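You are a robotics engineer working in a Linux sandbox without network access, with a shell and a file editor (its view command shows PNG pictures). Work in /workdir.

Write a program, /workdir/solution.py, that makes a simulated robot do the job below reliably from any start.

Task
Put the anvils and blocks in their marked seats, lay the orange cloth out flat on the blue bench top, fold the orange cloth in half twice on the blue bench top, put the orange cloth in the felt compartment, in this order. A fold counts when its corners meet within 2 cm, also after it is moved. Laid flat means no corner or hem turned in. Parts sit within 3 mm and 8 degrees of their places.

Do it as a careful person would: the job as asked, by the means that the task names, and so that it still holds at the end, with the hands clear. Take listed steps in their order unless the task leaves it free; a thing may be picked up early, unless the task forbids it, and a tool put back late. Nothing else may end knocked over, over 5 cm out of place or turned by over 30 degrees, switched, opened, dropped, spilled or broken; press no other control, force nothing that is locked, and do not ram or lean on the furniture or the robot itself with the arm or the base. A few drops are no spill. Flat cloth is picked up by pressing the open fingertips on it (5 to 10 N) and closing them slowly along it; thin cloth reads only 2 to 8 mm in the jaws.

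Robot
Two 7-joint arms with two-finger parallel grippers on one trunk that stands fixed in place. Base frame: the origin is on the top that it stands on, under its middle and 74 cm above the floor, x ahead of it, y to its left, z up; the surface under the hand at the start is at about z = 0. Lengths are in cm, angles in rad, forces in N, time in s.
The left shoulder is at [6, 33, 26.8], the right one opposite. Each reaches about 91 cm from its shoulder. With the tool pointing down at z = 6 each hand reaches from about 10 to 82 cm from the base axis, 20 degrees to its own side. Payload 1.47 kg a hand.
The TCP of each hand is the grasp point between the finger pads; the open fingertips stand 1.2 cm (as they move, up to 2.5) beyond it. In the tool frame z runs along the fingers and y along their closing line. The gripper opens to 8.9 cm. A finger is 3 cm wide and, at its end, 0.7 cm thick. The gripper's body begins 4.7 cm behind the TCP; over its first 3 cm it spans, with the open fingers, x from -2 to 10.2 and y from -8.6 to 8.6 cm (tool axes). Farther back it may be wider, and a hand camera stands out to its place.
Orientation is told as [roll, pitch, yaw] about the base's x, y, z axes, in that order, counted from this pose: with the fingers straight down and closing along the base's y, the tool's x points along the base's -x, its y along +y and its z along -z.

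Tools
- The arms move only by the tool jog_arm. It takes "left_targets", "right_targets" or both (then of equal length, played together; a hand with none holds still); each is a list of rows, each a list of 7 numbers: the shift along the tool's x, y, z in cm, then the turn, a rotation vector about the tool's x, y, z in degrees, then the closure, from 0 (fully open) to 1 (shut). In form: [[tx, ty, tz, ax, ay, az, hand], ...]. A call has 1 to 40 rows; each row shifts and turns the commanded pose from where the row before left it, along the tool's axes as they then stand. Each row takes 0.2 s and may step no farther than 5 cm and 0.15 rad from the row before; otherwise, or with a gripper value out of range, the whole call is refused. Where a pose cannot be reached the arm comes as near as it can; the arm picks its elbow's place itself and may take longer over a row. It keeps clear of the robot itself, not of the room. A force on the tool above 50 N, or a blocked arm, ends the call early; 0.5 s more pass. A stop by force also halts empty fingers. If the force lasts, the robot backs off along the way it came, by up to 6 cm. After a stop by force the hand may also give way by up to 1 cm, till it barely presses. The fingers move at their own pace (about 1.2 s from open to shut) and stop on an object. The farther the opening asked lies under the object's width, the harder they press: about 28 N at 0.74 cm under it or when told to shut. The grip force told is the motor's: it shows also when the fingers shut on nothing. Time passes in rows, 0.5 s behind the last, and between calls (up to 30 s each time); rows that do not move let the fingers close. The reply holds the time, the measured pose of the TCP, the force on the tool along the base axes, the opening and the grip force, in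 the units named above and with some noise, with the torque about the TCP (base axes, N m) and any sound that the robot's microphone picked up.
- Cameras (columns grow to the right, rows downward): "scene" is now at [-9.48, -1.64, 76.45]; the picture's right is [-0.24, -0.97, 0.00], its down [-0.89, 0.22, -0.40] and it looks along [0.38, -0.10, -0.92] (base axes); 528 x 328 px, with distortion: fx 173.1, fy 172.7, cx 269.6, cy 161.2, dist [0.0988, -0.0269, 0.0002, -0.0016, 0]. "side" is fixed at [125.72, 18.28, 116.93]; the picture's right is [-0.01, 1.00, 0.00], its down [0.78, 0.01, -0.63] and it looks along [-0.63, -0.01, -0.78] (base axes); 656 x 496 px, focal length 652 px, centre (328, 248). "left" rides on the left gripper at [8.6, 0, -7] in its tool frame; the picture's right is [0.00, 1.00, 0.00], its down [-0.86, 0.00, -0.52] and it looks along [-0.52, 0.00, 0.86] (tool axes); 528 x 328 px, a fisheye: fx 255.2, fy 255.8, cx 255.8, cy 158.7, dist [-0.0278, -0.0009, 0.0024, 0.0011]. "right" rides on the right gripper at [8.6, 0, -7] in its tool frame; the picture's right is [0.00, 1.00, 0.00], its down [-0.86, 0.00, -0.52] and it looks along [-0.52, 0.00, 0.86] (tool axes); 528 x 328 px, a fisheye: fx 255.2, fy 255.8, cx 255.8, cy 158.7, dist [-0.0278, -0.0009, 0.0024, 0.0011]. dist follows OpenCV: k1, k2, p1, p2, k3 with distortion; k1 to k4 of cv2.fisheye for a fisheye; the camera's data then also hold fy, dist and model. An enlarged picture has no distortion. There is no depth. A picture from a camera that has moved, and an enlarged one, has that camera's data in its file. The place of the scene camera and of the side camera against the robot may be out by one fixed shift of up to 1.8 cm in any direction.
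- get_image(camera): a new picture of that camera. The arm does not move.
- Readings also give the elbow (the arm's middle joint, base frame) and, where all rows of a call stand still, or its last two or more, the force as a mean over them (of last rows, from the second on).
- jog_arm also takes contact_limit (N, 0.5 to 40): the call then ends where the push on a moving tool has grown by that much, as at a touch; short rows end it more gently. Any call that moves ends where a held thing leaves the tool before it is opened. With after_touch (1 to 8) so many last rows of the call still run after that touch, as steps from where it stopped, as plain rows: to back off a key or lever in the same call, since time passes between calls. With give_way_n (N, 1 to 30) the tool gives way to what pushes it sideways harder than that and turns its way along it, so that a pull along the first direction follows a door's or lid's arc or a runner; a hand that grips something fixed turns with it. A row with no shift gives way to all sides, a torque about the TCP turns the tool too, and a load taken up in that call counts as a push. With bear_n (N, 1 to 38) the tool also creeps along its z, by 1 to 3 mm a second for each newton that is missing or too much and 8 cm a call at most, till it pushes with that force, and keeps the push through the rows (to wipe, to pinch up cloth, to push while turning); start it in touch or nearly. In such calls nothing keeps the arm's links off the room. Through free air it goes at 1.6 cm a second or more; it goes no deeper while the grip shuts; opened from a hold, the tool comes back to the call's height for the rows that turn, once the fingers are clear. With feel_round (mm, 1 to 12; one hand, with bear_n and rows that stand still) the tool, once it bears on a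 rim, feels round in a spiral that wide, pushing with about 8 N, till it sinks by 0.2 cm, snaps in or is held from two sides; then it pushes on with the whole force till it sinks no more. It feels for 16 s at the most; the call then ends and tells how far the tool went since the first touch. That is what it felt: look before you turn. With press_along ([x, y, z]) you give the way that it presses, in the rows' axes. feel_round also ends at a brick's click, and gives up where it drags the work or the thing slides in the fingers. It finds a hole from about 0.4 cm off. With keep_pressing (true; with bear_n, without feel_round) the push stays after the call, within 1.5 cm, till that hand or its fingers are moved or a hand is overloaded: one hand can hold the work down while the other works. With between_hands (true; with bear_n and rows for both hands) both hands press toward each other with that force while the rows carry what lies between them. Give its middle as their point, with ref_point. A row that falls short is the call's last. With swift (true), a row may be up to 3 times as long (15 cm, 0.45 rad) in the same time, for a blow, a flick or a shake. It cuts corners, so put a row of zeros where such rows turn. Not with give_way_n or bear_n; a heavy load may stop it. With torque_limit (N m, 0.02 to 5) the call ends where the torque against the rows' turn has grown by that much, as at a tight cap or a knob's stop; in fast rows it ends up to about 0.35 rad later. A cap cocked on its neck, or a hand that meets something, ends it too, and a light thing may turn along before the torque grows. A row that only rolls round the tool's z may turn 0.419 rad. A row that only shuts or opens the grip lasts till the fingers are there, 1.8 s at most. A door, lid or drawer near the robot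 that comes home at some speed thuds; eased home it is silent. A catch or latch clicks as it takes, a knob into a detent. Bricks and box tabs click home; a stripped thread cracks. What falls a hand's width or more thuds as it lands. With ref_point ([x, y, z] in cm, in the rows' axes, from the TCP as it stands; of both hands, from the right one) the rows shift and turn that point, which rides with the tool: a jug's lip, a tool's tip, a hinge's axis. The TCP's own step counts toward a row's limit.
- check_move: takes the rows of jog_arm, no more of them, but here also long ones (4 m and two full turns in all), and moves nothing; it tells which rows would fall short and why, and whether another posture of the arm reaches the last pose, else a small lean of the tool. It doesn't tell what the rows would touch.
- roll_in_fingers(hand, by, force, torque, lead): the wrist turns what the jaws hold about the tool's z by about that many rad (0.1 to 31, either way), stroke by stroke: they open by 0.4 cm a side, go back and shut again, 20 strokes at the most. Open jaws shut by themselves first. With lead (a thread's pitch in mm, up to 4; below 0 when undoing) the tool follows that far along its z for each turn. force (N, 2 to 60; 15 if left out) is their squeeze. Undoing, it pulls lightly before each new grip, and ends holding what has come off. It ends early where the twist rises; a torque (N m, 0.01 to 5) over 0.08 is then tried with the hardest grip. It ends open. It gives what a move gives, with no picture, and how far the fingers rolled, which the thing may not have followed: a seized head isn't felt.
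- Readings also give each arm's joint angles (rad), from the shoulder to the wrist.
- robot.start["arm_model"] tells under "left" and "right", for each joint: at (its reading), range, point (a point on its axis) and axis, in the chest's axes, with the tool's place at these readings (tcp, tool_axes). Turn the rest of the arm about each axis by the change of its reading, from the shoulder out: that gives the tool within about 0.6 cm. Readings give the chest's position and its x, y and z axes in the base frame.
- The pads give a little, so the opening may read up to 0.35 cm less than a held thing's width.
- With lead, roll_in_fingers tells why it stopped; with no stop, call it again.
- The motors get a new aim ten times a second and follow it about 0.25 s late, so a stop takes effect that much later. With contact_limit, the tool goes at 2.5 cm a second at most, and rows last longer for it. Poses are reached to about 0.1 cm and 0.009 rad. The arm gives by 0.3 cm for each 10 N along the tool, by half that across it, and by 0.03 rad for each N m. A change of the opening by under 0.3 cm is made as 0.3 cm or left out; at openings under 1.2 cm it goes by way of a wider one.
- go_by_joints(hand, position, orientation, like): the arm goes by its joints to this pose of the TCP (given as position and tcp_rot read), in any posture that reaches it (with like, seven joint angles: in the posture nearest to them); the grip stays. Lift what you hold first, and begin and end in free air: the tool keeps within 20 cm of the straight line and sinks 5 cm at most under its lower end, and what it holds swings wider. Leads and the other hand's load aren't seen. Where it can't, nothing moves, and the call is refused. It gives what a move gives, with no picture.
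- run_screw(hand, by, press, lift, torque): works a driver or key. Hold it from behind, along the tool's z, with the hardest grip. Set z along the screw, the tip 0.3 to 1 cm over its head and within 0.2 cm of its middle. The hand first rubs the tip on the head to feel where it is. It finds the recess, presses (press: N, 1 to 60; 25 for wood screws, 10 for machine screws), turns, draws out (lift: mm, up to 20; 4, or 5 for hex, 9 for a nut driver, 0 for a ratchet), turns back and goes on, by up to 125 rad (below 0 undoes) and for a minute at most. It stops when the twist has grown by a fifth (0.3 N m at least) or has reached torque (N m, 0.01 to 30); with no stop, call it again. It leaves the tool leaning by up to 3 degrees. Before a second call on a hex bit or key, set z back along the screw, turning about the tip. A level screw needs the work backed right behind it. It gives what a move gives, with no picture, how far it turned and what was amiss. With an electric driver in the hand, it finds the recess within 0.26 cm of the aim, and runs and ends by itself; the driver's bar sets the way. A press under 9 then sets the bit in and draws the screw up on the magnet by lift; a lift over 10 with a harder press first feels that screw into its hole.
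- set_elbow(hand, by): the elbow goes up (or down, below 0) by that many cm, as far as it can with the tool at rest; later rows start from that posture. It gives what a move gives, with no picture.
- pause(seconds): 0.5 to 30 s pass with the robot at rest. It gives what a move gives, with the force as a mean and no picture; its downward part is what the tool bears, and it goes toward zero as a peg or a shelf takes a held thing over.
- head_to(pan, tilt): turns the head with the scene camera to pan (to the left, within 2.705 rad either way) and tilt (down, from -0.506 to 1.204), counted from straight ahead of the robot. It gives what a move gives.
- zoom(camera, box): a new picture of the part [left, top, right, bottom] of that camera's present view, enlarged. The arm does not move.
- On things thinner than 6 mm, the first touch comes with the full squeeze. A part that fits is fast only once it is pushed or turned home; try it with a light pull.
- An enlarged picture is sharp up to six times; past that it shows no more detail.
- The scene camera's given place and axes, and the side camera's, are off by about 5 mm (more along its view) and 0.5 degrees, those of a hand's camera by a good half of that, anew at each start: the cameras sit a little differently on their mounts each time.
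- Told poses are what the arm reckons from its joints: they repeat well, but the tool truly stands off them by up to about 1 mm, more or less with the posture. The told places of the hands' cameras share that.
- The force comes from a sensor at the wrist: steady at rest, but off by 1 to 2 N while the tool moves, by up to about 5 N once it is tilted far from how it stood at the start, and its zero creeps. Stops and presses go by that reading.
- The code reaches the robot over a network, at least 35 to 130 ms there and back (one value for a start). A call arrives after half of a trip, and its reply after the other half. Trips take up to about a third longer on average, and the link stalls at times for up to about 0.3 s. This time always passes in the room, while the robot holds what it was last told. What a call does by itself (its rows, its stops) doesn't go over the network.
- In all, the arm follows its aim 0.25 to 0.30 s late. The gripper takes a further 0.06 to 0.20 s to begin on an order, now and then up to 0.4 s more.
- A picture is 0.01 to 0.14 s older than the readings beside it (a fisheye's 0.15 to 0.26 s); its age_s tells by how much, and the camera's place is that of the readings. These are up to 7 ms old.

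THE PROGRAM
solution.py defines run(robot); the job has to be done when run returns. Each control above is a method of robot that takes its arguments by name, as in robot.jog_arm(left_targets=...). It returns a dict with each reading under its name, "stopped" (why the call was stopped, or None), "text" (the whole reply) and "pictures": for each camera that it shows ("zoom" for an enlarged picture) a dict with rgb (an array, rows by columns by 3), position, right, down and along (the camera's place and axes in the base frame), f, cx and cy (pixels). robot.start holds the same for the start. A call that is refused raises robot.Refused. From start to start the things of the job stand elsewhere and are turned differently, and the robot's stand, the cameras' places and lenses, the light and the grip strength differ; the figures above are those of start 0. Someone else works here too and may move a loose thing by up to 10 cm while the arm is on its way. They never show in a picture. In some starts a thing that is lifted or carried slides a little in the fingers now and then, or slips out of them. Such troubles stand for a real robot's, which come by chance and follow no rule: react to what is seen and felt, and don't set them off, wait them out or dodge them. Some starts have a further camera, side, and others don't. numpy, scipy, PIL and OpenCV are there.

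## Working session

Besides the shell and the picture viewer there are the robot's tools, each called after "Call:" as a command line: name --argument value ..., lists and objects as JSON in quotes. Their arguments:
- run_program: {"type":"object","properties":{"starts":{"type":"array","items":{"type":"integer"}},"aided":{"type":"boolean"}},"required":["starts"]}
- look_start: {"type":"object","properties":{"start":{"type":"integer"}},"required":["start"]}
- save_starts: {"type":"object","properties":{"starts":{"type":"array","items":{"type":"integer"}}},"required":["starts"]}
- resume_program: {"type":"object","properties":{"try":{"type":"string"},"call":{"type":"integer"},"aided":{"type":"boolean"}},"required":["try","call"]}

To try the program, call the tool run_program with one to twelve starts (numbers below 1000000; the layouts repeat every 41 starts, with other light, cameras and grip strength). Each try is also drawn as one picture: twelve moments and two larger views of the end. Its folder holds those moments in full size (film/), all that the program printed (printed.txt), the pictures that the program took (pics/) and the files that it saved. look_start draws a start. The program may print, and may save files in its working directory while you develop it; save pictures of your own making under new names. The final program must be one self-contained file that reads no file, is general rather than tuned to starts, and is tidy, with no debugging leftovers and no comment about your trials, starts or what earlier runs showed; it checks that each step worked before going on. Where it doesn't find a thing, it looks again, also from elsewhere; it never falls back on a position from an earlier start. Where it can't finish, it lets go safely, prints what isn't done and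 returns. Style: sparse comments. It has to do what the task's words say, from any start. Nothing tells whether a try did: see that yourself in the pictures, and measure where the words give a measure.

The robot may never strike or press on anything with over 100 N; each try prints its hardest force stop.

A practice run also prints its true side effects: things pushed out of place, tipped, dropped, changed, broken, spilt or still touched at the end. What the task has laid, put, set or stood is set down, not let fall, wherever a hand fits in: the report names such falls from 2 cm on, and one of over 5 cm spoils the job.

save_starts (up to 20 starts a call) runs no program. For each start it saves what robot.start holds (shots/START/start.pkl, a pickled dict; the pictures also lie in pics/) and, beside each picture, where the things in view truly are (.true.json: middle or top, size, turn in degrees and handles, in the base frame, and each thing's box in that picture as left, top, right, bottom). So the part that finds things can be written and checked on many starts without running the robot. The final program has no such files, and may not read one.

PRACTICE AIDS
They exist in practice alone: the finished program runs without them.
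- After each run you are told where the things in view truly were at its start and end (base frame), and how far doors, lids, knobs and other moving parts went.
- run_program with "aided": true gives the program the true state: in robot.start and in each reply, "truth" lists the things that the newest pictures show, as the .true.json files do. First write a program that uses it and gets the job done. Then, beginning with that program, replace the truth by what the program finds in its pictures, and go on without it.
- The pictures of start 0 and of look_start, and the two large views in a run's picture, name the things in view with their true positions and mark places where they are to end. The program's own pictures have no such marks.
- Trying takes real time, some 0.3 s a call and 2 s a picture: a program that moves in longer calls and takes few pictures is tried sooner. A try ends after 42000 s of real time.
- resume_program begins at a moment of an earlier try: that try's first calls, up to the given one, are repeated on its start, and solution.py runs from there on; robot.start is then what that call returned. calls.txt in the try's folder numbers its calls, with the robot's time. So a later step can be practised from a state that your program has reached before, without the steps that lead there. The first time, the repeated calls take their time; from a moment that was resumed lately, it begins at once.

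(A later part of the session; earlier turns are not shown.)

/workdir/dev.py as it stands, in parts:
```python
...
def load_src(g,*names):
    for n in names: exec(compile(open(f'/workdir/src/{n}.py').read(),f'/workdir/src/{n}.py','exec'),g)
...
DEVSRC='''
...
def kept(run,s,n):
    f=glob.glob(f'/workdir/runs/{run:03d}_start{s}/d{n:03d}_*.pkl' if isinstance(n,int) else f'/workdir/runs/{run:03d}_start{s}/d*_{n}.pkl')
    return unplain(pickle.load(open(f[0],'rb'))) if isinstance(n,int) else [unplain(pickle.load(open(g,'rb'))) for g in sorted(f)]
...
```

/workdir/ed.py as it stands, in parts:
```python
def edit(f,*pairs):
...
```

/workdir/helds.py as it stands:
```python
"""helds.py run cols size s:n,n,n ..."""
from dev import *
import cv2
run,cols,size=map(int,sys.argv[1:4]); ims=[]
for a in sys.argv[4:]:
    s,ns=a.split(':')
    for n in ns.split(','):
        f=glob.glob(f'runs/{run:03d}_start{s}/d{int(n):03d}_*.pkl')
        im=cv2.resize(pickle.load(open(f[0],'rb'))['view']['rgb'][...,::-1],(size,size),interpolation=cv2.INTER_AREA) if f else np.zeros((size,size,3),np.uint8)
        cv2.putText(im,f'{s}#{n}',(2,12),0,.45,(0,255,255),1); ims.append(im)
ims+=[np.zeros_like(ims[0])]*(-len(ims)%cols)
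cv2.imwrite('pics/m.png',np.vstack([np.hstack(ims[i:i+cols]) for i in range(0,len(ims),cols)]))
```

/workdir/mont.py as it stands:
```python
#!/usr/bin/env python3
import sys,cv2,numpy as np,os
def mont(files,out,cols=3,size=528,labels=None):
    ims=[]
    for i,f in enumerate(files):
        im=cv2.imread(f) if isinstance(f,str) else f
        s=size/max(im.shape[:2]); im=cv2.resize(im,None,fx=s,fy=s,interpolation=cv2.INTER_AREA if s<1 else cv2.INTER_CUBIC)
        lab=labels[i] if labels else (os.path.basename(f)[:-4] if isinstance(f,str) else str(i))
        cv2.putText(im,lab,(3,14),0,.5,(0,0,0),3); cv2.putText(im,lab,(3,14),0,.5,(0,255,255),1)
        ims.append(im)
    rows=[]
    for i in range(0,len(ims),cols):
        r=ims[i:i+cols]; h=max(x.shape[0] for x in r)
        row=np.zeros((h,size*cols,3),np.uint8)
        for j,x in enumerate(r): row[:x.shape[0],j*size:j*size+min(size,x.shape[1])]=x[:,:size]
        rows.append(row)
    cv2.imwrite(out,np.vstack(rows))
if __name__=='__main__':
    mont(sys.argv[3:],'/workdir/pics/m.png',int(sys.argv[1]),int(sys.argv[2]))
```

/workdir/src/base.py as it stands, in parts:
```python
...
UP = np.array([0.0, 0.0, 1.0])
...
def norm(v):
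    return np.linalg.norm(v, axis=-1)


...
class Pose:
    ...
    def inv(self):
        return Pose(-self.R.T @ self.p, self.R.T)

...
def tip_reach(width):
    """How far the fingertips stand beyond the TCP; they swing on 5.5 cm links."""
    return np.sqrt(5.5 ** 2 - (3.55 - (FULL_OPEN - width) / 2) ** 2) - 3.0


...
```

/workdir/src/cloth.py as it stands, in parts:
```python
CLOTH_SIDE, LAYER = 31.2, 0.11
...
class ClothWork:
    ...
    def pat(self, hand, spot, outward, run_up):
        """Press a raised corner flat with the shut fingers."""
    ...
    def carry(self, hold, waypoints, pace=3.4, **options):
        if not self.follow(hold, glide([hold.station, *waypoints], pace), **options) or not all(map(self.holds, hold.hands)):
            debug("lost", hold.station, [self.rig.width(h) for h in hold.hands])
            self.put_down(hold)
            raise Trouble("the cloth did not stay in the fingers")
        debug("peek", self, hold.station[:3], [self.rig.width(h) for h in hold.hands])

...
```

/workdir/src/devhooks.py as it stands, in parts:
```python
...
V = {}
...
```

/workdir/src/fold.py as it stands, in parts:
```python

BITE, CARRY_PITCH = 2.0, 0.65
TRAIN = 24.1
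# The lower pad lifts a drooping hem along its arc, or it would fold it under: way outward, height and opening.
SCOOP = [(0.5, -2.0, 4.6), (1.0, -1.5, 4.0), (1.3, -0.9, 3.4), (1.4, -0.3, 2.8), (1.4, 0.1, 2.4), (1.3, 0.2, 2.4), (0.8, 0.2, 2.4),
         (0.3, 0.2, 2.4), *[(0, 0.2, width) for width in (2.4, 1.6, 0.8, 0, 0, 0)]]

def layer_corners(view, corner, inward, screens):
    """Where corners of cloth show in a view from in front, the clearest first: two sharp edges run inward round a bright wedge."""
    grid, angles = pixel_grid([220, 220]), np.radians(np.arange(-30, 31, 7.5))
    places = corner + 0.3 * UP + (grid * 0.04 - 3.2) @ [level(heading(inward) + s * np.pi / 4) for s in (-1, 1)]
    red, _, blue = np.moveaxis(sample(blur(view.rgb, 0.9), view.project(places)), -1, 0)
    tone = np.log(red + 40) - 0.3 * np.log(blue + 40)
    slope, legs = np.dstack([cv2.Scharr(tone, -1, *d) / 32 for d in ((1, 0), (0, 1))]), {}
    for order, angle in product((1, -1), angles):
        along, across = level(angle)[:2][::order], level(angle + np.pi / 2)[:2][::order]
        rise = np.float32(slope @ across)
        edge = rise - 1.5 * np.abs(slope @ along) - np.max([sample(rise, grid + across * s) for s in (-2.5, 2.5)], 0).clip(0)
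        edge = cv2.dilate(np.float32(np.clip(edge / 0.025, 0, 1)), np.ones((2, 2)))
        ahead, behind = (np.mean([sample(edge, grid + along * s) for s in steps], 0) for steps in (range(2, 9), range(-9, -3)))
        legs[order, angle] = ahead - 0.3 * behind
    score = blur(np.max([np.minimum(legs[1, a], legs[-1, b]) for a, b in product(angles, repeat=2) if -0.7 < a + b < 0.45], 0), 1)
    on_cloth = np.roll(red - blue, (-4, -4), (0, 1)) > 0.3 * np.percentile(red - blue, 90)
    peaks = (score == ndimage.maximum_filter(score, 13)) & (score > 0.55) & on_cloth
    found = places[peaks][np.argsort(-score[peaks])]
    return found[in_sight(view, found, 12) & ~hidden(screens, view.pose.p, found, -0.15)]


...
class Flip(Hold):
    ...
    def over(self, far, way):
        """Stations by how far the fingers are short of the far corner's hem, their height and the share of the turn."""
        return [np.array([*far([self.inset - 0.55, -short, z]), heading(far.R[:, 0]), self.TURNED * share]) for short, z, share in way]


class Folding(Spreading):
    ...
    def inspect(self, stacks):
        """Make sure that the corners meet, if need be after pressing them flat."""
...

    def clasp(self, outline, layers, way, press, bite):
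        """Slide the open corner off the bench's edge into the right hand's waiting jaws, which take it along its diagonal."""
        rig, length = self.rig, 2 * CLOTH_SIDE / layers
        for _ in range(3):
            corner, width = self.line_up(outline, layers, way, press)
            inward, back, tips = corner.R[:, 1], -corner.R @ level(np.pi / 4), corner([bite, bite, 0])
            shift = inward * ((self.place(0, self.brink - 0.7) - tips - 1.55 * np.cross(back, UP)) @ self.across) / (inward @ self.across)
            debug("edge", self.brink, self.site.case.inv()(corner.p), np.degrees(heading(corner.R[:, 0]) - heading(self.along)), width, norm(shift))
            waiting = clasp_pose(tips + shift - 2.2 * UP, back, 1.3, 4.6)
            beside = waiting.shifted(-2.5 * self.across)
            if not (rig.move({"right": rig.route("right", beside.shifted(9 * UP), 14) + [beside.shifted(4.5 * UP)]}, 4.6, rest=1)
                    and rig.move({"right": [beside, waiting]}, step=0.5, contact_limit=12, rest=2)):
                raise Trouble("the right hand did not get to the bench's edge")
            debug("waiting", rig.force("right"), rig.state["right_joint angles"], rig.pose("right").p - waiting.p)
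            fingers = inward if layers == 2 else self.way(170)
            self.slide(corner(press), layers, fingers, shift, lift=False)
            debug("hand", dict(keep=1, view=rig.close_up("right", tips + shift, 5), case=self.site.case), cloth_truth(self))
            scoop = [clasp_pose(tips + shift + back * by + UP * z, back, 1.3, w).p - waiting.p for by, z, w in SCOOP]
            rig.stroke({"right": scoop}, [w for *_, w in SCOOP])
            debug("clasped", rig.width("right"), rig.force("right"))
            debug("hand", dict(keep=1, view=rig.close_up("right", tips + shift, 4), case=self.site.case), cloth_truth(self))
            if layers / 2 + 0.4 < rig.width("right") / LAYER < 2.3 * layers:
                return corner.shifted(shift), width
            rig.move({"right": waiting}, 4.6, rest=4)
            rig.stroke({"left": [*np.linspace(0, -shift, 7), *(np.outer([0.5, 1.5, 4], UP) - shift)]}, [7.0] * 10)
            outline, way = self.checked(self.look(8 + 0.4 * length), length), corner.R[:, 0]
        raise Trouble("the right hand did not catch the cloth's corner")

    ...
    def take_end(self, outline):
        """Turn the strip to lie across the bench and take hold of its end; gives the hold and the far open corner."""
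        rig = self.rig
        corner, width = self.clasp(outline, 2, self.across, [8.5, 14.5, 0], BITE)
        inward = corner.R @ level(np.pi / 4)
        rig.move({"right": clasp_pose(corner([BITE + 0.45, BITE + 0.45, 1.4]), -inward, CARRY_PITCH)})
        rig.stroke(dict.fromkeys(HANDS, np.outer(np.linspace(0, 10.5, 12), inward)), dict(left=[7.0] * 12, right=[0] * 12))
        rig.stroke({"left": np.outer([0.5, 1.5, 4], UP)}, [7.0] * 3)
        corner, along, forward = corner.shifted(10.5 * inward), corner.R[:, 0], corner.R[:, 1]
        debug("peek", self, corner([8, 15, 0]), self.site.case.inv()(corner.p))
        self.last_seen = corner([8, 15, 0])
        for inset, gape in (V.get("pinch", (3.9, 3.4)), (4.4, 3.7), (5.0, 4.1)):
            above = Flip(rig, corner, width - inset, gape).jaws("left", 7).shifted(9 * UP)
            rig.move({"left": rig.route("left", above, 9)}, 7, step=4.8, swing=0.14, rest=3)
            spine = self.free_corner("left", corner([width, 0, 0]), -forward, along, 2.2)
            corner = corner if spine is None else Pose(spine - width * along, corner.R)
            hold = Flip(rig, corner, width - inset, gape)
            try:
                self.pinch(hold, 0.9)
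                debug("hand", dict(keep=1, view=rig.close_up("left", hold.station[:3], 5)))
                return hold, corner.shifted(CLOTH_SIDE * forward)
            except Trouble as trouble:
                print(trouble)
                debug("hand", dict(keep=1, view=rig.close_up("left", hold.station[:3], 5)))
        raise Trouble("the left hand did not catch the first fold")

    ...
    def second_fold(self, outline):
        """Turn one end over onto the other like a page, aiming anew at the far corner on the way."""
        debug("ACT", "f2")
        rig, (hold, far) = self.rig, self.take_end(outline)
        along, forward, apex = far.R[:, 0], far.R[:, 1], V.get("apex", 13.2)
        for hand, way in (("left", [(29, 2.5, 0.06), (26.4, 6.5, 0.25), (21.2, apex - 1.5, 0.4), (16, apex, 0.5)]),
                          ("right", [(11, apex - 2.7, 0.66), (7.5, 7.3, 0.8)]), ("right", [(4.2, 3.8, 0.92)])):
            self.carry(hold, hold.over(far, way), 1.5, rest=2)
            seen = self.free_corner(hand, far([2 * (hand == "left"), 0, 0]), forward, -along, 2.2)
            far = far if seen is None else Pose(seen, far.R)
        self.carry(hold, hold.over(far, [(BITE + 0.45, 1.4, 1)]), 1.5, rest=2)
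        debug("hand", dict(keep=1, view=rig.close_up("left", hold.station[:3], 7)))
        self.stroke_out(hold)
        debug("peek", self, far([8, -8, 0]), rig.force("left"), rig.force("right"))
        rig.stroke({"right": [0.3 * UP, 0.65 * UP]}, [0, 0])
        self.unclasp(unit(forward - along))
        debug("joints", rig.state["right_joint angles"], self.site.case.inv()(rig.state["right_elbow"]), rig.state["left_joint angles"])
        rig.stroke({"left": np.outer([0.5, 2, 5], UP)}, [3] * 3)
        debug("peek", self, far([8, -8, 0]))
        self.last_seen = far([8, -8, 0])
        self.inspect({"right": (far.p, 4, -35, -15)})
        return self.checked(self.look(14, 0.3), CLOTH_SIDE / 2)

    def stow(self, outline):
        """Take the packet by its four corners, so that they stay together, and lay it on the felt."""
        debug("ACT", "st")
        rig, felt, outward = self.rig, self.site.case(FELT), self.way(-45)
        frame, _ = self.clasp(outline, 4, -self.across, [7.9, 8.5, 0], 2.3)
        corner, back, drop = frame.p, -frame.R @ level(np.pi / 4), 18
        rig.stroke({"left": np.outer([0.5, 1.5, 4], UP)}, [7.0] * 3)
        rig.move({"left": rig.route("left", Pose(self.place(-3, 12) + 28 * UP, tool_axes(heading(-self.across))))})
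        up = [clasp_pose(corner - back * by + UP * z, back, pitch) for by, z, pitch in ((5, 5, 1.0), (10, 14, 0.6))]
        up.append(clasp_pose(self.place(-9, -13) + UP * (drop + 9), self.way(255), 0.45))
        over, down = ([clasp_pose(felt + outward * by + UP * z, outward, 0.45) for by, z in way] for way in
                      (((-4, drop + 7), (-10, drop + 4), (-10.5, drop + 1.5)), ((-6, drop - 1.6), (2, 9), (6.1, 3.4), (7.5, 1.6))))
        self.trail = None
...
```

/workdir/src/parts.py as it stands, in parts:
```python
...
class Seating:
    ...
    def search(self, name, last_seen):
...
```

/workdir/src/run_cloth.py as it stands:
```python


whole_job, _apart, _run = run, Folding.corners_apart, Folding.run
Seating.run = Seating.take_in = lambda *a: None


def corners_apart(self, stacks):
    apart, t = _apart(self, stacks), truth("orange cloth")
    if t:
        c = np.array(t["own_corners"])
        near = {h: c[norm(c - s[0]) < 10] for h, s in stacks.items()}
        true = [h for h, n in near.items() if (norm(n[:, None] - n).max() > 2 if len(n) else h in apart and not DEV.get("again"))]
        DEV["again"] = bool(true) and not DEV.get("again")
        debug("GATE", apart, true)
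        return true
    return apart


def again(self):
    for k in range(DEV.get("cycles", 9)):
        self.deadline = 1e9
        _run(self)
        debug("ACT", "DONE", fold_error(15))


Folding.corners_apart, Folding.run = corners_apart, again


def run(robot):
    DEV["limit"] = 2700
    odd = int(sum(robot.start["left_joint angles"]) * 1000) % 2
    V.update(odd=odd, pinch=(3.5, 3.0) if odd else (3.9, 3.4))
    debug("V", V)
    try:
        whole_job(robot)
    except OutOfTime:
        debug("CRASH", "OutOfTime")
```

View /workdir/pics/m.png

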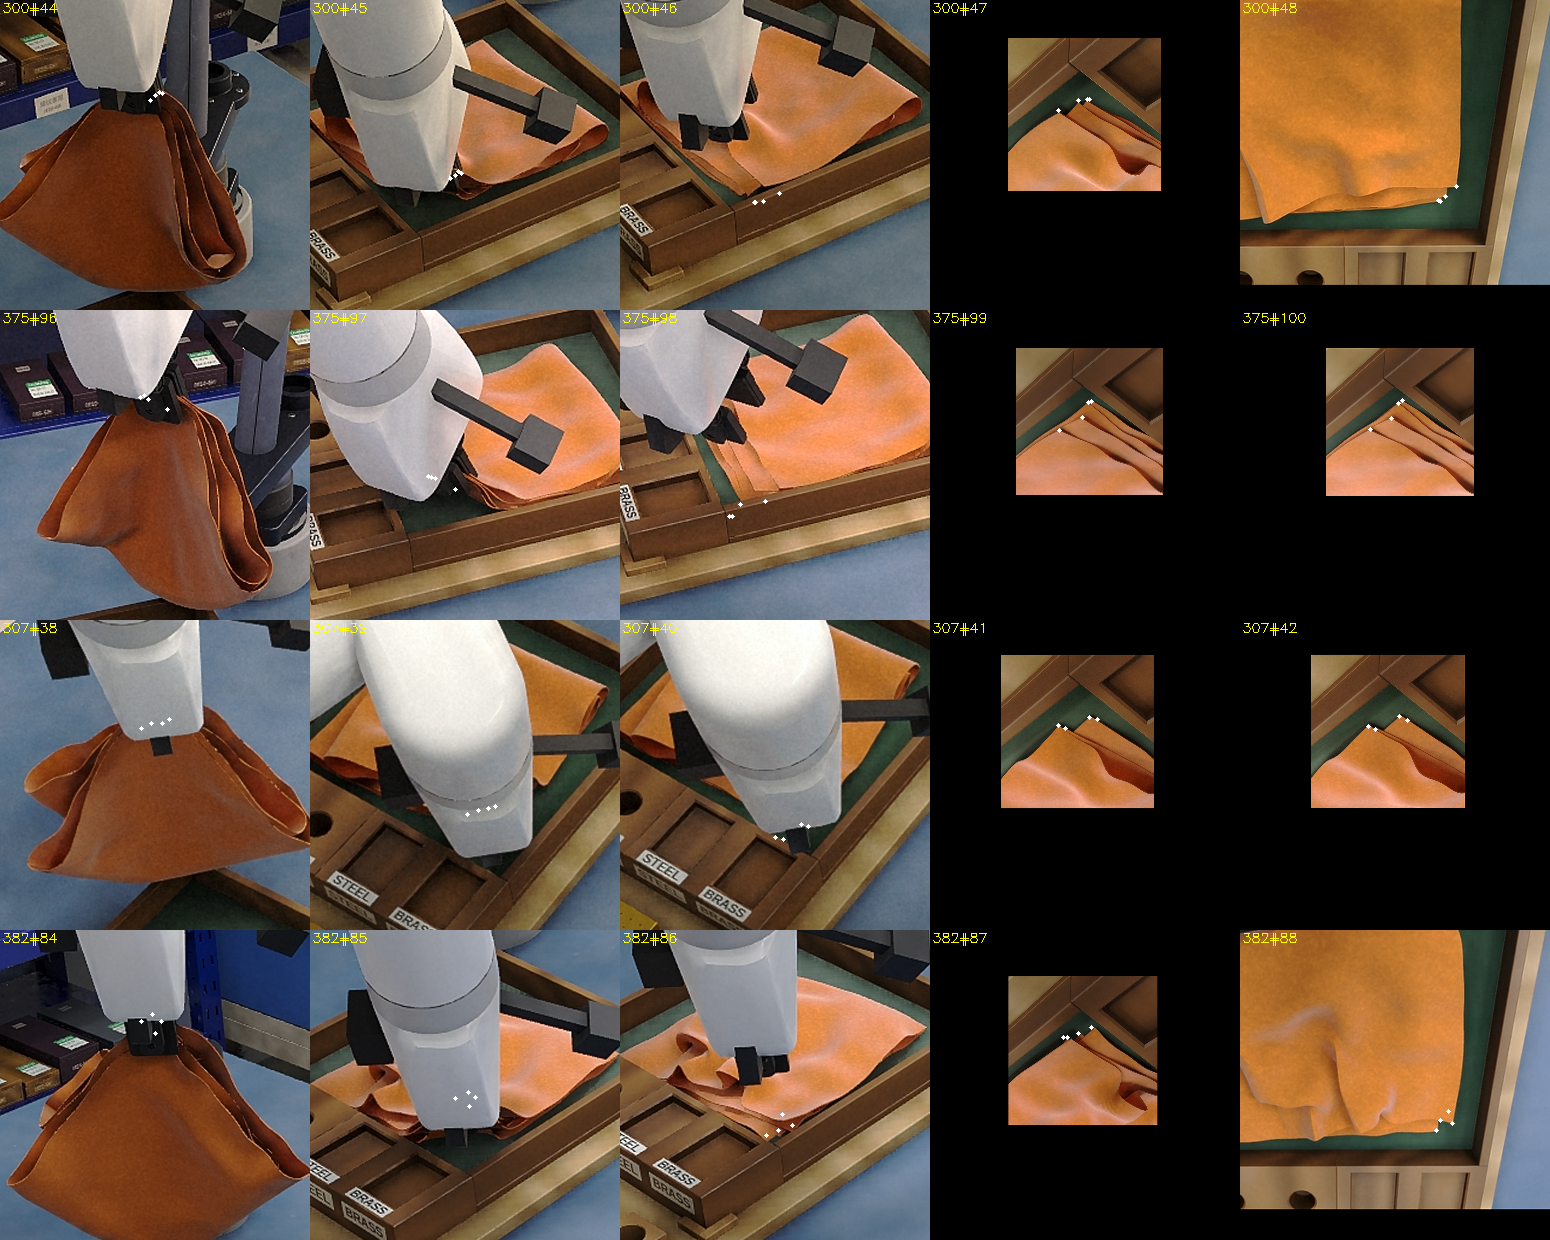

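```bash
cd /workdir; cat > t33.py <<'E'
"""t33.py run : clasps, true corners in the lower pad's frame (behind the tip, sideways, over the pad) before and after"""
from dev import *
import re
load_src(globals(),"base","shapes","vision"); exec(DEVSRC)
np.set_printoptions(precision=1,suppress=True,linewidth=250,floatmode='fixed')
run=int(sys.argv[1])
for f in sorted(glob.glob(f'runs/{run:03d}_start*/log.txt')):
    L=[l.split('] ',1)[1].strip() for l in open(f) if ' jog:' not in l]; s=int(re.search(r'start(\d+)',f)[1])
    for i,l in enumerate(L):
        if l.startswith('ACT'): act=l[5:7] if l[5:7] in('f2','st') else act if 'act' in dir() else ''
        if l.startswith('edge'): brink=float(l.split()[1])
        if l.startswith('clasped'):
            out=[]
            for t,w in ((L[i-1],4.6),(L[i+1],0.2)):
                n=int(re.search(r'#(\d+)',t)[1]); d=kept(run,s,n); T=[x for x in d['truth'] if x['name']=='orange cloth']
                if not T: out.append('?'); continue
                C=np.array(T[0]['own_corners']); tool=d['tools']['right']; q=tool.inv()(C); up=np.sign(tool.R[2,1])
                q=np.c_[tip_reach(w)-q[:,2],q[:,0],q[:,1]*up+w/2]; near=norm(q)<9
                if w>1: order=[k for k in np.argsort(q[:,2]) if near[k]]
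                out.append(' '.join(str(q[k]) for k in order))
                if w>1: out.append('z'+str(C[order,2]))
            print(s,n,act,l.split()[1],*out,sep=' | ')
E
python t33.py 48
```

```text
293 | 22 | f2 | 0.21 | [ 1.8 -1.1  0.2] [ 2.3 -0.4  0.6] | z[-1.6 -1.0] | [ 1.6 -0.2  0.2] [ 2.3 -0.2  0.2]
293 | 43 | st | 0.27 | [ 2.2 -0.4  0.6] [ 1.1 -1.8  0.9] [ 2.2 -1.0  0.9] [2.2 1.1 1.0] | z[-1.0 -1.0 -0.7 -0.6] | [ 2.4 -0.3  0.2] [ 0.3 -1.6 -1.4] [ 2.0 -1.0  0.1] [2.1 1.1 0.2]
293 | 83 | f2 | 0.21 | [ 1.9 -0.7  0.2] [ 2.3 -0.7  0.2] | z[-1.5 -1.4] | [1.5 0.4 0.2] [ 2.7 -0.3  0.3]
293 | 103 | st | 0.39 | [ 1.9 -1.0  0.2] [ 2.5 -0.6  0.6] [2.8 0.1 0.8] [2.2 0.2 1.4] | z[-1.5 -0.9 -0.7 -0.3] | [1.4 0.2 0.1] [ 2.3 -0.3  0.0] [2.6 0.4 0.2] [1.9 0.5 0.2]
300 | 21 | f2 | 0.20 | [ 2.1 -1.1 -0.0] [ 3.1 -0.2  1.4] | z[-1.7 -0.1] | [ 1.6  0.8 -0.0] [2.4 0.1 0.1]
300 | 42 | st | 0.27 | [ 1.9 -1.1 -0.0] [2.5 0.2 0.4] [ 2.9 -0.5  0.5] [2.7 0.7 1.2] | z[-1.7 -1.1 -0.9 -0.3] | [ 1.2 -0.1 -0.0] [ 2.1  0.7 -0.0] [ 1.6  0.3 -0.1] [2.1 1.0 0.0]
300 | 88 | f2 | 0.20 | [ 2.1 -0.9 -0.1] [ 2.7 -0.4  2.2] | z[-1.7  0.6] | [1.5 0.2 0.0] [ 1.8 -0.5  0.0]
300 | 108 | st | 0.31 | [ 2.1 -1.3  0.0] [2.2 0.7 0.5] [ 3.1 -0.5  0.6] [2.4 0.3 1.5] | z[-1.6 -1.1 -0.8 -0.1] | [ 1.3 -0.3 -0.1] [ 2.4  0.9 -0.1] [ 2.9 -0.3 -0.1] [2.1 0.4 0.0]
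307 | 18 | f2 | 0.21 | [ 2.2 -0.7  0.1] [ 2.0 -0.3  0.4] | z[-1.5 -1.3] | [1.5 0.0 0.1] [2.4 0.0 0.0]
307 | 36 | st | 0.35 | [ 1.8 -1.4  0.1] [ 2.9 -0.4  0.4] [1.9 0.6 0.5] [2.1 0.9 0.6] | z[-1.6 -1.0 -1.2 -1.0] | [ 1.1 -0.3  0.0] [1.6 0.6 0.0] [1.5 1.5 0.0] [1.8 2.1 0.1]
307 | 89 | f2 | 0.28 | [ 2.0 -1.3  0.0] [ 2.7 -0.5  1.0] | z[-1.7 -0.6] | [1.7 0.7 0.0] [ 2.6 -0.3  0.1]
341 | 50 | f2 | 0.19 | [ 1.6 -0.5  0.0] [ 2.7 -0.6  0.9] | z[-1.7 -0.6] | [1.3 0.3 0.2] [ 2.5 -0.4  0.1]
341 | 83 | f2 | 0.00 | [ 1.7 -0.3  0.1] [ 2.0 -0.9  0.1] | z[-1.6 -1.5] | [-0.1 -0.3  0.6] [-0.1  0.1  0.3]
341 | 86 | f2 | 0.15 | [ 2.2 -0.7  1.6] [1.7 0.0 2.2] | z[0.0 0.4] | [ 0.2 -0.4  0.1] [0.2 0.1 0.1]
341 | 89 | f2 | 0.15 | [1.2 0.2 2.1] [ 1.9 -0.6  2.2] | z[0.2 0.4] | [ 0.2 -0.0  0.1] [ 0.9 -0.3  0.2]
348 | 37 | f2 | 0.15 | [ 1.7 -1.2 -0.0] [ 2.1 -0.2  0.6] | z[-1.7 -1.0] | [ 0.6 -0.1 -0.0] [ 0.0 -0.4  0.0]
348 | 40 | f2 | 0.00 | [ 1.8 -0.7  0.5] [0.6 0.9 0.9] | z[-1.2 -1.1] | [-0.1  0.1 -0.3] [-0.0  0.5 -1.5]
348 | 43 | f2 | 0.00 | [ 1.7 -0.2  0.5] [0.5 0.6 0.5] | z[-1.2 -1.5] | [ 1.1 -0.2 -1.8] [-0.1  0.6 -1.8]
350 | 65 | f2 | 0.21 | [ 1.1 -0.7  0.1] [ 2.7 -0.0  1.3] | z[-1.8 -0.3] | [1.7 0.7 0.1] [ 2.6 -0.1  0.1]
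350 | 87 | st | 0.27 | [ 2.6 -0.8  0.8] [1.5 0.0 1.1] [ 1.9 -1.5  1.2] [2.2 0.6 1.4] | z[-0.7 -0.7 -0.5 -0.2] | [1.5 0.2 0.1] [1.4 0.5 0.1] [-0.1 -1.2  0.0] [2.1 0.9 0.2]
375 | 74 | f2 | 0.20 | [ 1.7 -1.0  0.0] [ 2.4 -0.3  0.3] | z[-1.7 -1.2] | [ 1.1 -0.1  0.0] [2.6 0.2 0.0]
375 | 94 | st | 0.32 | [ 2.0 -0.5  0.0] [ 2.1 -0.9  0.1] [2.6 0.4 0.5] [1.6 1.5 1.0] | z[-1.6 -1.5 -1.0 -0.8] | [2.9 0.2 0.0] [ 2.6 -0.2  0.0] [2.9 0.6 0.2] [1.8 1.8 0.1]
382 | 62 | f2 | 0.20 | [ 2.0 -0.5  0.2] [ 3.0 -0.5  2.2] | z[-1.5  0.7] | [1.6 0.7 0.1] [ 2.4 -0.5  0.2]
382 | 82 | st | 0.32 | [ 2.0 -0.1  0.5] [2.2 1.0 0.9] [ 2.5 -0.8  1.0] [2.9 0.4 1.4] | z[-1.1 -0.7 -0.5  0.0] | [1.1 0.2 0.1] [2.2 0.8 0.2] [ 2.2 -0.8  0.1] [2.8 0.4 0.2]
389 | 37 | f2 | 0.20 | [ 1.8 -1.2  0.1] [ 2.9 -0.8  1.0] | z[-1.6 -0.5] | [1.4 0.4 0.1] [ 2.4 -0.4  0.2]
389 | 57 | st | 0.28 | [ 1.2 -1.3  0.1] [ 2.7 -0.7  0.2] [2.4 0.4 0.5] [2.0 0.5 0.9] | z[-1.7 -1.2 -1.0 -0.7] | [ 0.9 -0.5 -0.0] [1.6 0.4 0.0] [2.3 0.9 0.1] [2.0 0.8 0.1]
432 | 30 | f2 | 0.15 | [ 1.9 -1.3  0.1] [ 2.4 -0.1  0.8] | z[-1.6 -0.8] | [ 0.4 -0.3  0.1] [0.4 0.4 0.1]
432 | 33 | f2 | 0.00 | [ 2.0 -0.7  0.5] [1.7 0.6 1.6] | z[-1.2 -0.2] | [-0.0  0.3  0.1] [-0.1  0.7 -0.2]
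432 | 36 | f2 | 0.00 | [ 1.9 -0.1  0.9] [1.0 0.9 1.1] | z[-0.8 -0.8] | [-0.1  0.5  0.0] [-0.0  0.8 -1.3]
432 | 52 | f2 | 0.18 | [ 2.0 -1.1  0.0] [ 2.0 -0.5  0.6] | z[-1.6 -1.1] | [ 1.0 -0.4  0.0] [1.0 0.1 0.1]
```

```bash
cd /workdir; python t30.py 48; python t29.py 48 | cut -c1-250
```

```text
293#23 pinch2 held0 [  0.9 -29.8   2.9] pair [-0.3 -0.2  0.6] farpair [ 1.  -0.2  0. ]
    far moved  [ 3.  -0.1] [ 3.  -0.1] [ 3.  -0.1] [ 2.8 -0. ] [ 2.9 -0.1] [ 3. -0.]
    held-far   [ -2.6 -16.5  14.6] [-0.1 -6.9  8.7] [-0.2 -3.7  5.2] [-0.  -1.8  2.8] [ 0.1 -1.5  2.1] [-0.8 -0.7  0.8]  pair [-0.5  1.  -1.7]
293#84 pinch2 held0 [  2.5 -30.    3. ] pair [-1.   0.   0.9] farpair [0.2 0.2 0. ]
    far moved  [ 1.2 -0.5] [ 1.2 -0.5] [ 1.2 -0.5] [ 1.2 -0.4] [ 0.8 -0.3] [ 0.8 -0.4]
    held-far   [  0.7 -15.9  14.8] [ 0.7 -6.4  8.9] [ 0.8 -3.2  5.4] [ 0.7 -1.5  3. ] [ 1.  -1.6  2.2] [-0.1 -0.5  0.6]  pair [-0.8  0.7 -0.2]
300#22 pinch2 held0 [  2.2 -30.1   2.8] pair [-0.7  0.3  0.6] farpair [0.1 0.1 0.1]
    far moved  [ 1.2 -0.6] [ 1.2 -0.6] [ 1.3 -0.5] [ 1.2 -0.3] [ 1.3 -0.2] [ 1.5 -0.2]
    held-far   [  0.5 -16.1  14.9] [ 1.2 -6.7  8.8] [ 1.  -3.2  5.3] [ 1.1 -1.4  2.9] [ 1.  -1.5  2.1] [ 0.3 -0.9  1. ]  pair [-1.3  0.2 -1.9]
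300#89 pinch2 held0 [  1.8 -29.2   2.5] pair [-0.5  0.5  0.1] farpair [ 0.   0.1 -0.2]
    far moved  [ 1.8 -0.1] [ 1.8 -0.1] [ 1.8 -0.1] [1.7 0.5] [1.8 0.3] [1.8 0.4]
    held-far   [ -0.7 -16.2  14.1] [ 0.9 -7.1  8.2] [ 0.6 -3.6  4.8] [ 0.6 -2.3  2.4] [ 0.8 -2.1  1.6] [-0.  -1.3  0.4]  pair [-0.7 -0.2 -0.9]
307#19 pinch1 held0 [  1.8 -29.9   2.6] pair [-0.2 -0.3  0.6] farpair [-0.3  0.   0.1]
    far moved  [ 1.7 -0.5] [ 1.7 -0.5] [ 1.7 -0.5] [ 1.6 -0. ] [1.5 0. ] [1.9 0.2]
    held-far   [ -0.4 -15.7  14.5] [ 0.7 -6.8  8.5] [ 0.5 -3.4  5. ] [ 0.4 -2.   2.6] [ 0.8 -2.1  2.1] [-0.3 -1.6  0.4]  pair [-0.9 -0.1 -0.2]
307#90 pinch2 held0 [  2.2 -29.6   3. ] pair [-1.1  0.4  0.7] farpair [-0.5  0.1  0.2]
    far moved  [ 0.8 -0.1] [ 0.8 -0.1] [0.9 0. ] [1. 1.] [1.3 0.9] [1.3 0.9]
    held-far   [  0.7 -16.   14.7] [ 0.8 -6.3  8.7] [ 0.6 -3.5  5.1] [ 0.4 -2.3  2.7] [ 0.3 -2.2  1.9] [-0.8 -1.6  1.2]  pair [-1.1 -0.4  0. ]
341#51 pinch1 held0 [  2.5 -29.5   2.8] pair [-0.9 -0.2  0.9] farpair [-0.4  0.1  0. ]
    far moved  [ 1.7 -0.5] [ 1.7 -0.5] [ 1.7 -0.4] [1.7 0.4] [1.9 0.3] [2.5 0.6]
    held-far   [  0.1 -16.   14.7] [ 0.1 -7.   8.8] [ 0.  -3.5  5.3] [-0.1 -2.2  2.8] [-0.1 -2.2  2.1] [-1.  -1.4  0.7]  pair [-1.5  0.5 -0.9]
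350#66 pinch3 held0 [  2.2 -29.6   3. ] pair [-0.9  0.1  0.6] farpair [ 0.9  0.1 -0.2]
    far moved  [ 2.6 -0.4] [ 2.6 -0.4] [ 2.6 -0.4] [2.2 0.1] [2.6 0.1] [2.9 0.3]
    held-far   [ -1.1 -15.7  14.4] [ 0.3 -6.2  8.5] [ 0.3 -3.2  4.7] [ 0.5 -1.8  2.5] [ 0.3 -2.   1.8] [-0.7 -1.1  0.2]  pair [-0.4  0.1 -1. ]
375#75 pinch2 held0 [  2.3 -29.3   2.8] pair [-0.4 -0.7  1.1] farpair [0.1 0.6 0. ]
    far moved  [1.6 0. ] [1.6 0. ] [1.6 0. ] [1.7 0.8] [1.7 0.7] [1.6 0.9]
    held-far   [ -0.1 -15.9  14.6] [ 0.8 -6.8  8.7] [ 0.7 -3.3  5.2] [ 0.7 -2.   2.9] [ 0.7 -2.   2.1] [-0.2 -1.1  0.5]  pair [-0.4  1.2  0.1]
382#63 pinch2 held0 [  1.2 -29.4   3. ] pair [-1.1  0.6  0.5] farpair [0.7 0.3 0. ]
    far moved  [ 2.5 -0.7] [ 2.4 -0.8] [ 2.4 -0.7] [ 2.4 -0.3] [ 2.6 -0.5] [ 2.8 -0.4]
    held-far   [ -2.  -15.9  14.7] [ 0.6 -6.5  8.9] [ 0.3 -3.5  5.3] [ 0.2 -1.8  2.6] [ 0.2 -1.6  2.3] [-0.4 -0.6  0.5]  pair [-1.1 -0.5 -0.8]
389#38 pinch2 held0 [  1.8 -29.2   2.9] pair [-0.9  0.2  0.8] farpair [-0.2  0.2  0. ]
    far moved  [0.9 0. ] [ 1. -0.] [ 1. -0.] [0.8 0.2] [0.9 0.3] [0.7 0.1]
    held-far   [  0.4 -15.9  14.6] [ 0.8 -6.2  8.7] [ 0.8 -3.3  5.2] [ 0.8 -1.8  2.7] [ 0.7 -1.8  2.1] [-0.3 -1.   0.7]  pair [-0.7  0.1  0. ]
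432#53 pinch3 held0 [  2.1 -29.7   2.1] pair [-0.4  0.4  0. ] farpair [-0.6  0.1 -0.1]
    far moved  [ 1.1 -0.5] [ 1.1 -0.5] [ 1.1 -0.4] [ 1.  -0.3] [ 1.2 -0.2] [2.2 0.6]
    held-far   [ -0.1 -15.9  13.7] [ 1.2 -7.   7.8] [ 0.6 -3.9  4.4] [ 0.8 -2.2  2.1] [ 0.7 -2.2  1.4] [-0.2 -1.7  0.5]  pair [ 0.  -0.5  0.1]
293 {'odd': 1, 'pinch': (3.5, 3.0)} c0.21 #23 p[0.0] p[0.21] #28[0.21, 0.21] #30[0.21, 0.21] #32[0.21, 0.21] #34[0.21, 0.21] #36 #37 
     front#38 seen 0.77 true 2.29 [[-0.0, -0.8, 1.8], [-0.7, 0.1, 0.1], [-0.1, 0.3, 0.2], [0.8, 0.4, 0.1]] 
     front#39 seen 1.29 true 1.82 [[-0.3, -0.8, 0.4], [-0.6, -0.0, 0.2], [0.1, 0.4, 0.2], [1.0, 0.5, 0.1]]
293 {'odd': 1, 'pinch': (3.5, 3.0)} c0.21 #84 p[0.0] p[0.36] #89[0.36, 0.21] #91[0.36, 0.21] #93[0.39, 0.21] #95[0.39, 0.21] #97 #98 
     front#99 seen 0.61 true 1.22 [[-0.5, 0.0, 0.6], [0.4, -0.6, 0.8], [-0.2, 0.2, 0.1], [0.2, 0.3, 0.1]]
300 {'odd': 1, 'pinch': (3.5, 3.0)} c0.20 #22 p[0.0] p[0.2] #27[0.2, 0.2] #29[0.2, 0.2] #31[0.2, 0.2] #33[0.2, 0.2] #35 #36 
     front#37 seen 3.86 true 2.45 [[-0.2, 0.4, 0.2], [-0.2, 0.4, 0.1], [0.9, -0.4, 2.1], [-0.4, -0.4, 0.2]] 
     front#38 seen 0.68 true 1.04 [[-0.0, 0.3, 0.1], [-0.0, 0.3, 0.1], [0.4, -0.4, 0.7], [-0.2, -0.2, 0.2]]
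300 {'odd': 1, 'pinch': (3.5, 3.0)} c0.20 #89 p[0.0] p[0.2] #94[0.2, 0.2] #96[0.2, 0.2] #98[0.2, 0.2] #100[0.2, 0.2] #102 #103 
     front#104 seen 1.51 true 1.58 [[-0.2, 0.6, 0.3], [-0.1, 0.7, 0.1], [0.4, -0.5, 1.0], [-0.2, -0.8, 0.1]]
307 {'odd': 0, 'pinch': (3.9, 3.4)} c0.21 #19 p[0.17] #22[0.17, 0.21] #24[0.17, 0.21] #26[0.17, 0.21] #28[0.17, 0.21] #30 #31 
     front#32 seen 1.97 true 1.82 [[-0.2, 0.9, 0.4], [0.1, 0.7, 0.1], [0.4, -0.7, 0.8], [-0.5, -0.9, 0.6]]
307 {'odd': 0, 'pinch': (3.9, 3.4)} c0.28 #90 p[0.0] p[0.21] #95[0.21, 0.24] #97[0.21, 0.24] #99[0.21, 0.24] #101[0.21, 0.24] #103[0.  0.2 0.4] #104 
     front#105 seen 2.37 true 2.76 [[0.1, 0.8, 0.4], [0.4, 0.9, 0.1], [0.2, -0.6, 1.5], [-0.8, -1.2, 1.5]] 
     front#106 seen 2.21 true 2.5 [[0.1, 0.8, 0.4], [0.6, 0.8, 0.1], [0.1, -0.5, 1.1], [-0.8, -1.0, 1.0]]
341 {'odd': 1, 'pinch': (3.5, 3.0)} c0.19 #51 p[0.15] #54[0.15, 0.19] #56[0.15, 0.19] #58[0.15, 0.19] #60[0.15, 0.19] #62 #63 
     front#64 seen 2.52 true 2.31 [[0.2, 0.6, 0.1], [0.5, 1.0, 0.1], [0.4, -0.9, 1.2], [-1.2, -0.6, 0.3]] 
     front#65 seen 2.26 true 2.2 [[0.2, 0.5, 0.1], [0.6, 0.9, 0.1], [0.2, -0.9, 0.5], [-1.0, -0.6, 0.1]]
341 {'odd': 1, 'pinch': (3.5, 3.0)} c0.00 c0.15 c0.15
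348 {'odd': 0, 'pinch': (3.9, 3.4)} c0.15 c0.00 c0.00
350 {'odd': 1, 'pinch': (3.5, 3.0)} c0.21 #66 p[0.0] p[0.0] p[0.23] #73[0.23, 0.21] #75[0.23, 0.21] #77[0.21, 0.21] #79[0.21, 0.21] #81 #82 
     front#83 seen 2.99 true 1.81 [[-0.0, -0.6, 1.2], [-0.5, -0.6, 0.2], [-0.4, 0.5, 0.6], [0.9, 0.7, 0.4]]
375 {'odd': 0, 'pinch': (3.9, 3.4)} c0.20 #75 p[0.0] p[0.15] #80[0.15, 0.2] #82[0.15, 0.2] #84[0.15, 0.2] #86[0.15, 0.2] #88 #89 
     front#90 seen 1.09 true 1.93 [[-0.3, -0.0, 0.7], [0.3, -1.1, 0.6], [0.1, 0.8, 0.1], [-0.1, 0.4, 0.1]]
382 {'odd': 1, 'pinch': (3.5, 3.0)} c0.20 #63 p[0.0] p[0.2] #68[0.2, 0.2] #70[0.2, 0.2] #72[0.2, 0.2] #74[0.2, 0.2] #76 #77 
     front#78 seen 1.53 true 1.62 [[0.4, 0.6, 0.1], [-0.1, 0.1, 0.1], [0.4, 0.0, 1.0], [-0.6, -0.7, 0.2]]
389 {'odd': 0, 'pinch': (3.9, 3.4)} c0.20 #38 p[0.0] p[0.65] #43[0.35, 0.2] #45[0.35, 0.2] #47[0.4, 0.2] #49[0.35, 0.2] #51 #52 
     front#53 seen 1.37 true 1.35 [[-0.1, 0.6, 0.2], [-0.4, -0.5, 0.8], [0.3, -0.5, 0.8], [0.2, 0.5, 0.1]]
389 {'odd': 0, 'pinch': (3.9, 3.4)}
432 {'odd': 0, 'pinch': (3.9, 3.4)} c0.15 c0.00 c0.00
432 {'odd': 0, 'pinch': (3.9, 3.4)} c0.18 #53 p[0.0] p[0.0] p[0.18] #60[0.18, 0.18] #62[0.18, 0.18] #64[0.18, 0.15] #66[0.18, 0.15] #68 #69 
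     front#70 seen 0.00 true 2.15 [[0.0, -0.6, 0.6], [0.0, 0.9, 0.2], [-0.1, 0.9, 0.1], [0.1, -1.1, 0.7]] 
     front#71 seen 1.62 true 2.11 [[0.0, -0.6, 0.3], [-0.0, 0.8, 0.2], [-0.0, 0.9, 0.1], [0.0, -1.1, 0.6]]
```

```bash
cd /workdir; cp src/fold.py src/fold_v9.txt
python - <<'E'
from ed import edit
edit('src/fold.py',
('BITE, CARRY_PITCH = 2.0, 0.65','OVERHANG, BITE, CARRY_PITCH = 2.6, 2.0, 0.65'),
(('SCOOP = [','\n\n\ndef layer_corners'),'''SCOOP = [(0.5, -2.2, 4.6), (1.0, -1.6, 4.0), (1.25, -0.9, 3.4), (1.35, -0.3, 2.8), (1.35, 0.1, 2.4),
         *[(1.35, 0.2, width) for width in (2.4, 1.6, 0.8, 0, 0, 0)]]'''),
('far([self.inset - 0.55, -short, z])','far([self.inset, -short, z])'),
('def clasp(self, outline, layers, way, press, bite):','def clasp(self, outline, layers, way, press):'),
('corner([bite, bite, 0])','corner([OVERHANG, OVERHANG, 0])'),
('tips + shift - 2.2 * UP','tips + shift - 2.5 * UP'),
('[8.5, 14.5, 0], BITE)','[8.5, 14.5, 0])'),
('[7.9, 8.5, 0], 2.3)','[7.9, 8.5, 0])'),
('(V.get("pinch", (3.9, 3.4)), (4.4, 3.7), (5.0, 4.1))','((4.7, 3.8), (5.0, 4.1), (4.4, 3.7))'),
(('        along, forward, apex = ','            self.carry(hold, hold.over(far, way)'),'''        along, forward = far.R[:, 0], far.R[:, 1]
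        for hand, way in (("left", [(29, 2.5, 0.06), (26.4, 6.5, 0.25), (21.2, 12, 0.4), (16, 13.5, 0.5)]),
                          ("right", [(10.5, 11, 0.66), (6.8, 8, 0.8)]), ("right", [(3.8, 5, 0.92)])):
'''),
('[(BITE + 0.45, 1.4, 1)]','[(1.9, 3.4, 1), (1.55, 1.4, 1)]'),
('''        self.inspect({"right": (far.p, 4, -35, -15)})''','''        self.pat("right", far.p + self.way(-35) + 4 * LAYER * UP, -self.way(-35), 2.5)
        self.inspect({"right": (far.p, 4, -35, -15)})'''),
)
edit('src/run_cloth.py',(('    odd = ','    try:'),''))
E
sed -n '/def second_fold/,/def stow/p' src/fold.py; cat ed.py; grep -h "front\|GATE" runs/048_start350/log.txt | tail -4 | cut -c1-200; grep -h "joints\|ACT: i" runs/048_start300/log.txt | head -5
```

```text
    def second_fold(self, outline):
        """Turn one end over onto the other like a page, aiming anew at the far corner on the way."""
        debug("ACT", "f2")
        rig, (hold, far) = self.rig, self.take_end(outline)
        along, forward = far.R[:, 0], far.R[:, 1]
        for hand, way in (("left", [(29, 2.5, 0.06), (26.4, 6.5, 0.25), (21.2, 12, 0.4), (16, 13.5, 0.5)]),
                          ("right", [(10.5, 11, 0.66), (6.8, 8, 0.8)]), ("right", [(3.8, 5, 0.92)])):
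            self.carry(hold, hold.over(far, way), 1.5, rest=2)
            seen = self.free_corner(hand, far([2 * (hand == "left"), 0, 0]), forward, -along, 2.2)
            far = far if seen is None else Pose(seen, far.R)
        self.carry(hold, hold.over(far, [(1.9, 3.4, 1), (1.55, 1.4, 1)]), 1.5, rest=2)
        debug("hand", dict(keep=1, view=rig.close_up("left", hold.station[:3], 7)))
        self.stroke_out(hold)
        debug("peek", self, far([8, -8, 0]), rig.force("left"), rig.force("right"))
        rig.stroke({"right": [0.3 * UP, 0.65 * UP]}, [0, 0])
        self.unclasp(unit(forward - along))
        debug("joints", rig.state["right_joint angles"], self.site.case.inv()(rig.state["right_elbow"]), rig.state["left_joint angles"])
        rig.stroke({"left": np.outer([0.5, 2, 5], UP)}, [3] * 3)
        debug("peek", self, far([8, -8, 0]))
        self.last_seen = far([8, -8, 0])
        self.pat("right", far.p + self.way(-35) + 4 * LAYER * UP, -self.way(-35), 2.5)
        self.inspect({"right": (far.p, 4, -35, -15)})
        return self.checked(self.look(14, 0.3), CLOTH_SIDE / 2)

    def stow(self, outline):
def edit(f,*pairs):
    s=open(f).read()
    for old,new in pairs:
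        if isinstance(old,tuple):
            a=s.index(old[0]); old=s[a:s.index(old[1],a)] if old[1] else s[a:]
        assert s.count(old)==1,(old,s.count(old))
        s=s.replace(old,new)
    open(f,'w').write(s)
[884 2401] front: #92 right 2 SPREAD 1.52 ('ERR', 5.91) ([[7.6, -3.4, 2.2], [6.9, -3.5, 2.0], [7.2, -4.6, 1.9], [7.8, 1.2, 2.9]], 4.9, 0.25)
[884 2401] GATE: [] ['right']
[898 2424] front: #93 right 2 SPREAD 1.45 ('ERR', 5.91) ([[7.7, -3.3, 2.2], [6.9, -3.5, 2.0], [7.2, -4.6, 1.9], [7.8, 1.2, 2.9]], 4.9, 0.25)
[898 2424] GATE: [] ['right']
[279 846] joints: [1.97, 0.899, -0.949, 1.81, 0.227, 0.433, -0.572] [-24.19  14.3   42.58] [-1.159, 0.737, 1.141, 2.218, -0.97, 0.838, 0.009]
[285 854] ACT: i [28.44  7.78  0.44]
[366 1071] ACT: i [ 7.35 -4.55  2.24]
[667 1944] ACT: i [ 48.35 -13.76   0.  ]
[807 2343] joints: [1.981, 0.93, -0.969, 1.787, 0.295, 0.442, -0.613] [-24.19  14.85  41.88] [-0.339, 0.332, 0.281, 2.292, -0.18, 0.536, -0.538]
```

```bash
cd /workdir; python helds.py 48 4 380 350:88,89,91,92 293:44,45 300:43 389:58; python - <<'E'
from dev import *
for s,n in ((350,88),(293,44),(300,43),(389,58),(382,83),(307,37),(375,95)):
    f=glob.glob(f'runs/048_start{s}/d{n:03d}_*.pkl')[0]; d=pickle.load(open(f,'rb')); t=[x for x in d['truth'] if x['name']=='orange cloth'][0]
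    print(s,{k:v for k,v in t.items() if k not in('own_corners','name','box')}, d['tools']['right']['p'])
E
```

```text
350 {'centre': [53.5, 7.0, 16.3], 'corners': [[45.0, 2.3, 20.3], [60.5, -0.2, 3.0], [61.8, 3.6, 5.8], [48.4, 13.1, 10.4]], 'top_z': 28.6, 'lies_open': 0.14} [54.56  5.9  28.95]
293 {'centre': [53.6, 7.0, 15.9], 'corners': [[45.6, 2.1, 20.3], [61.2, 0.3, 0.5], [62.0, 3.1, 5.2], [48.1, 12.8, 9.7]], 'top_z': 29.1, 'lies_open': 0.14} [54.66  5.97 29.02]
300 {'centre': [53.2, 7.1, 18.4], 'corners': [[45.2, -0.2, 18.4], [62.9, 6.7, 16.4], [62.4, 8.5, 18.5], [44.3, 5.2, 20.6]], 'top_z': 28.6, 'lies_open': 0.11} [54.68  5.91 28.95]
389 {'centre': [53.3, 6.7, 18.1], 'corners': [[47.6, -2.0, 18.0], [63.1, 8.4, 16.5], [61.8, 9.8, 18.7], [45.8, 0.6, 19.1]], 'top_z': 28.8, 'lies_open': 0.1} [54.41  6.02 28.96]
382 {'centre': [53.5, 6.8, 19.2], 'corners': [[47.6, -1.8, 17.8], [63.8, 10.1, 17.8], [63.8, 10.1, 17.8], [45.9, 5.0, 21.6]], 'top_z': 29.4, 'lies_open': 0.09} [54.73  5.76 28.95]
307 {'centre': [53.2, 6.8, 18.5], 'corners': [[46.4, -1.5, 18.4], [63.6, 9.1, 16.2], [62.9, 10.3, 17.0], [43.9, 4.7, 20.9]], 'top_z': 28.5, 'lies_open': 0.1} [54.51  5.77 29.12]
375 {'centre': [53.8, 7.2, 19.1], 'corners': [[48.8, -1.2, 18.1], [63.8, 7.3, 17.9], [63.1, 9.9, 19.1], [45.0, 4.3, 20.0]], 'top_z': 29.4, 'lies_open': 0.1} [54.48  5.89 29.02]
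```

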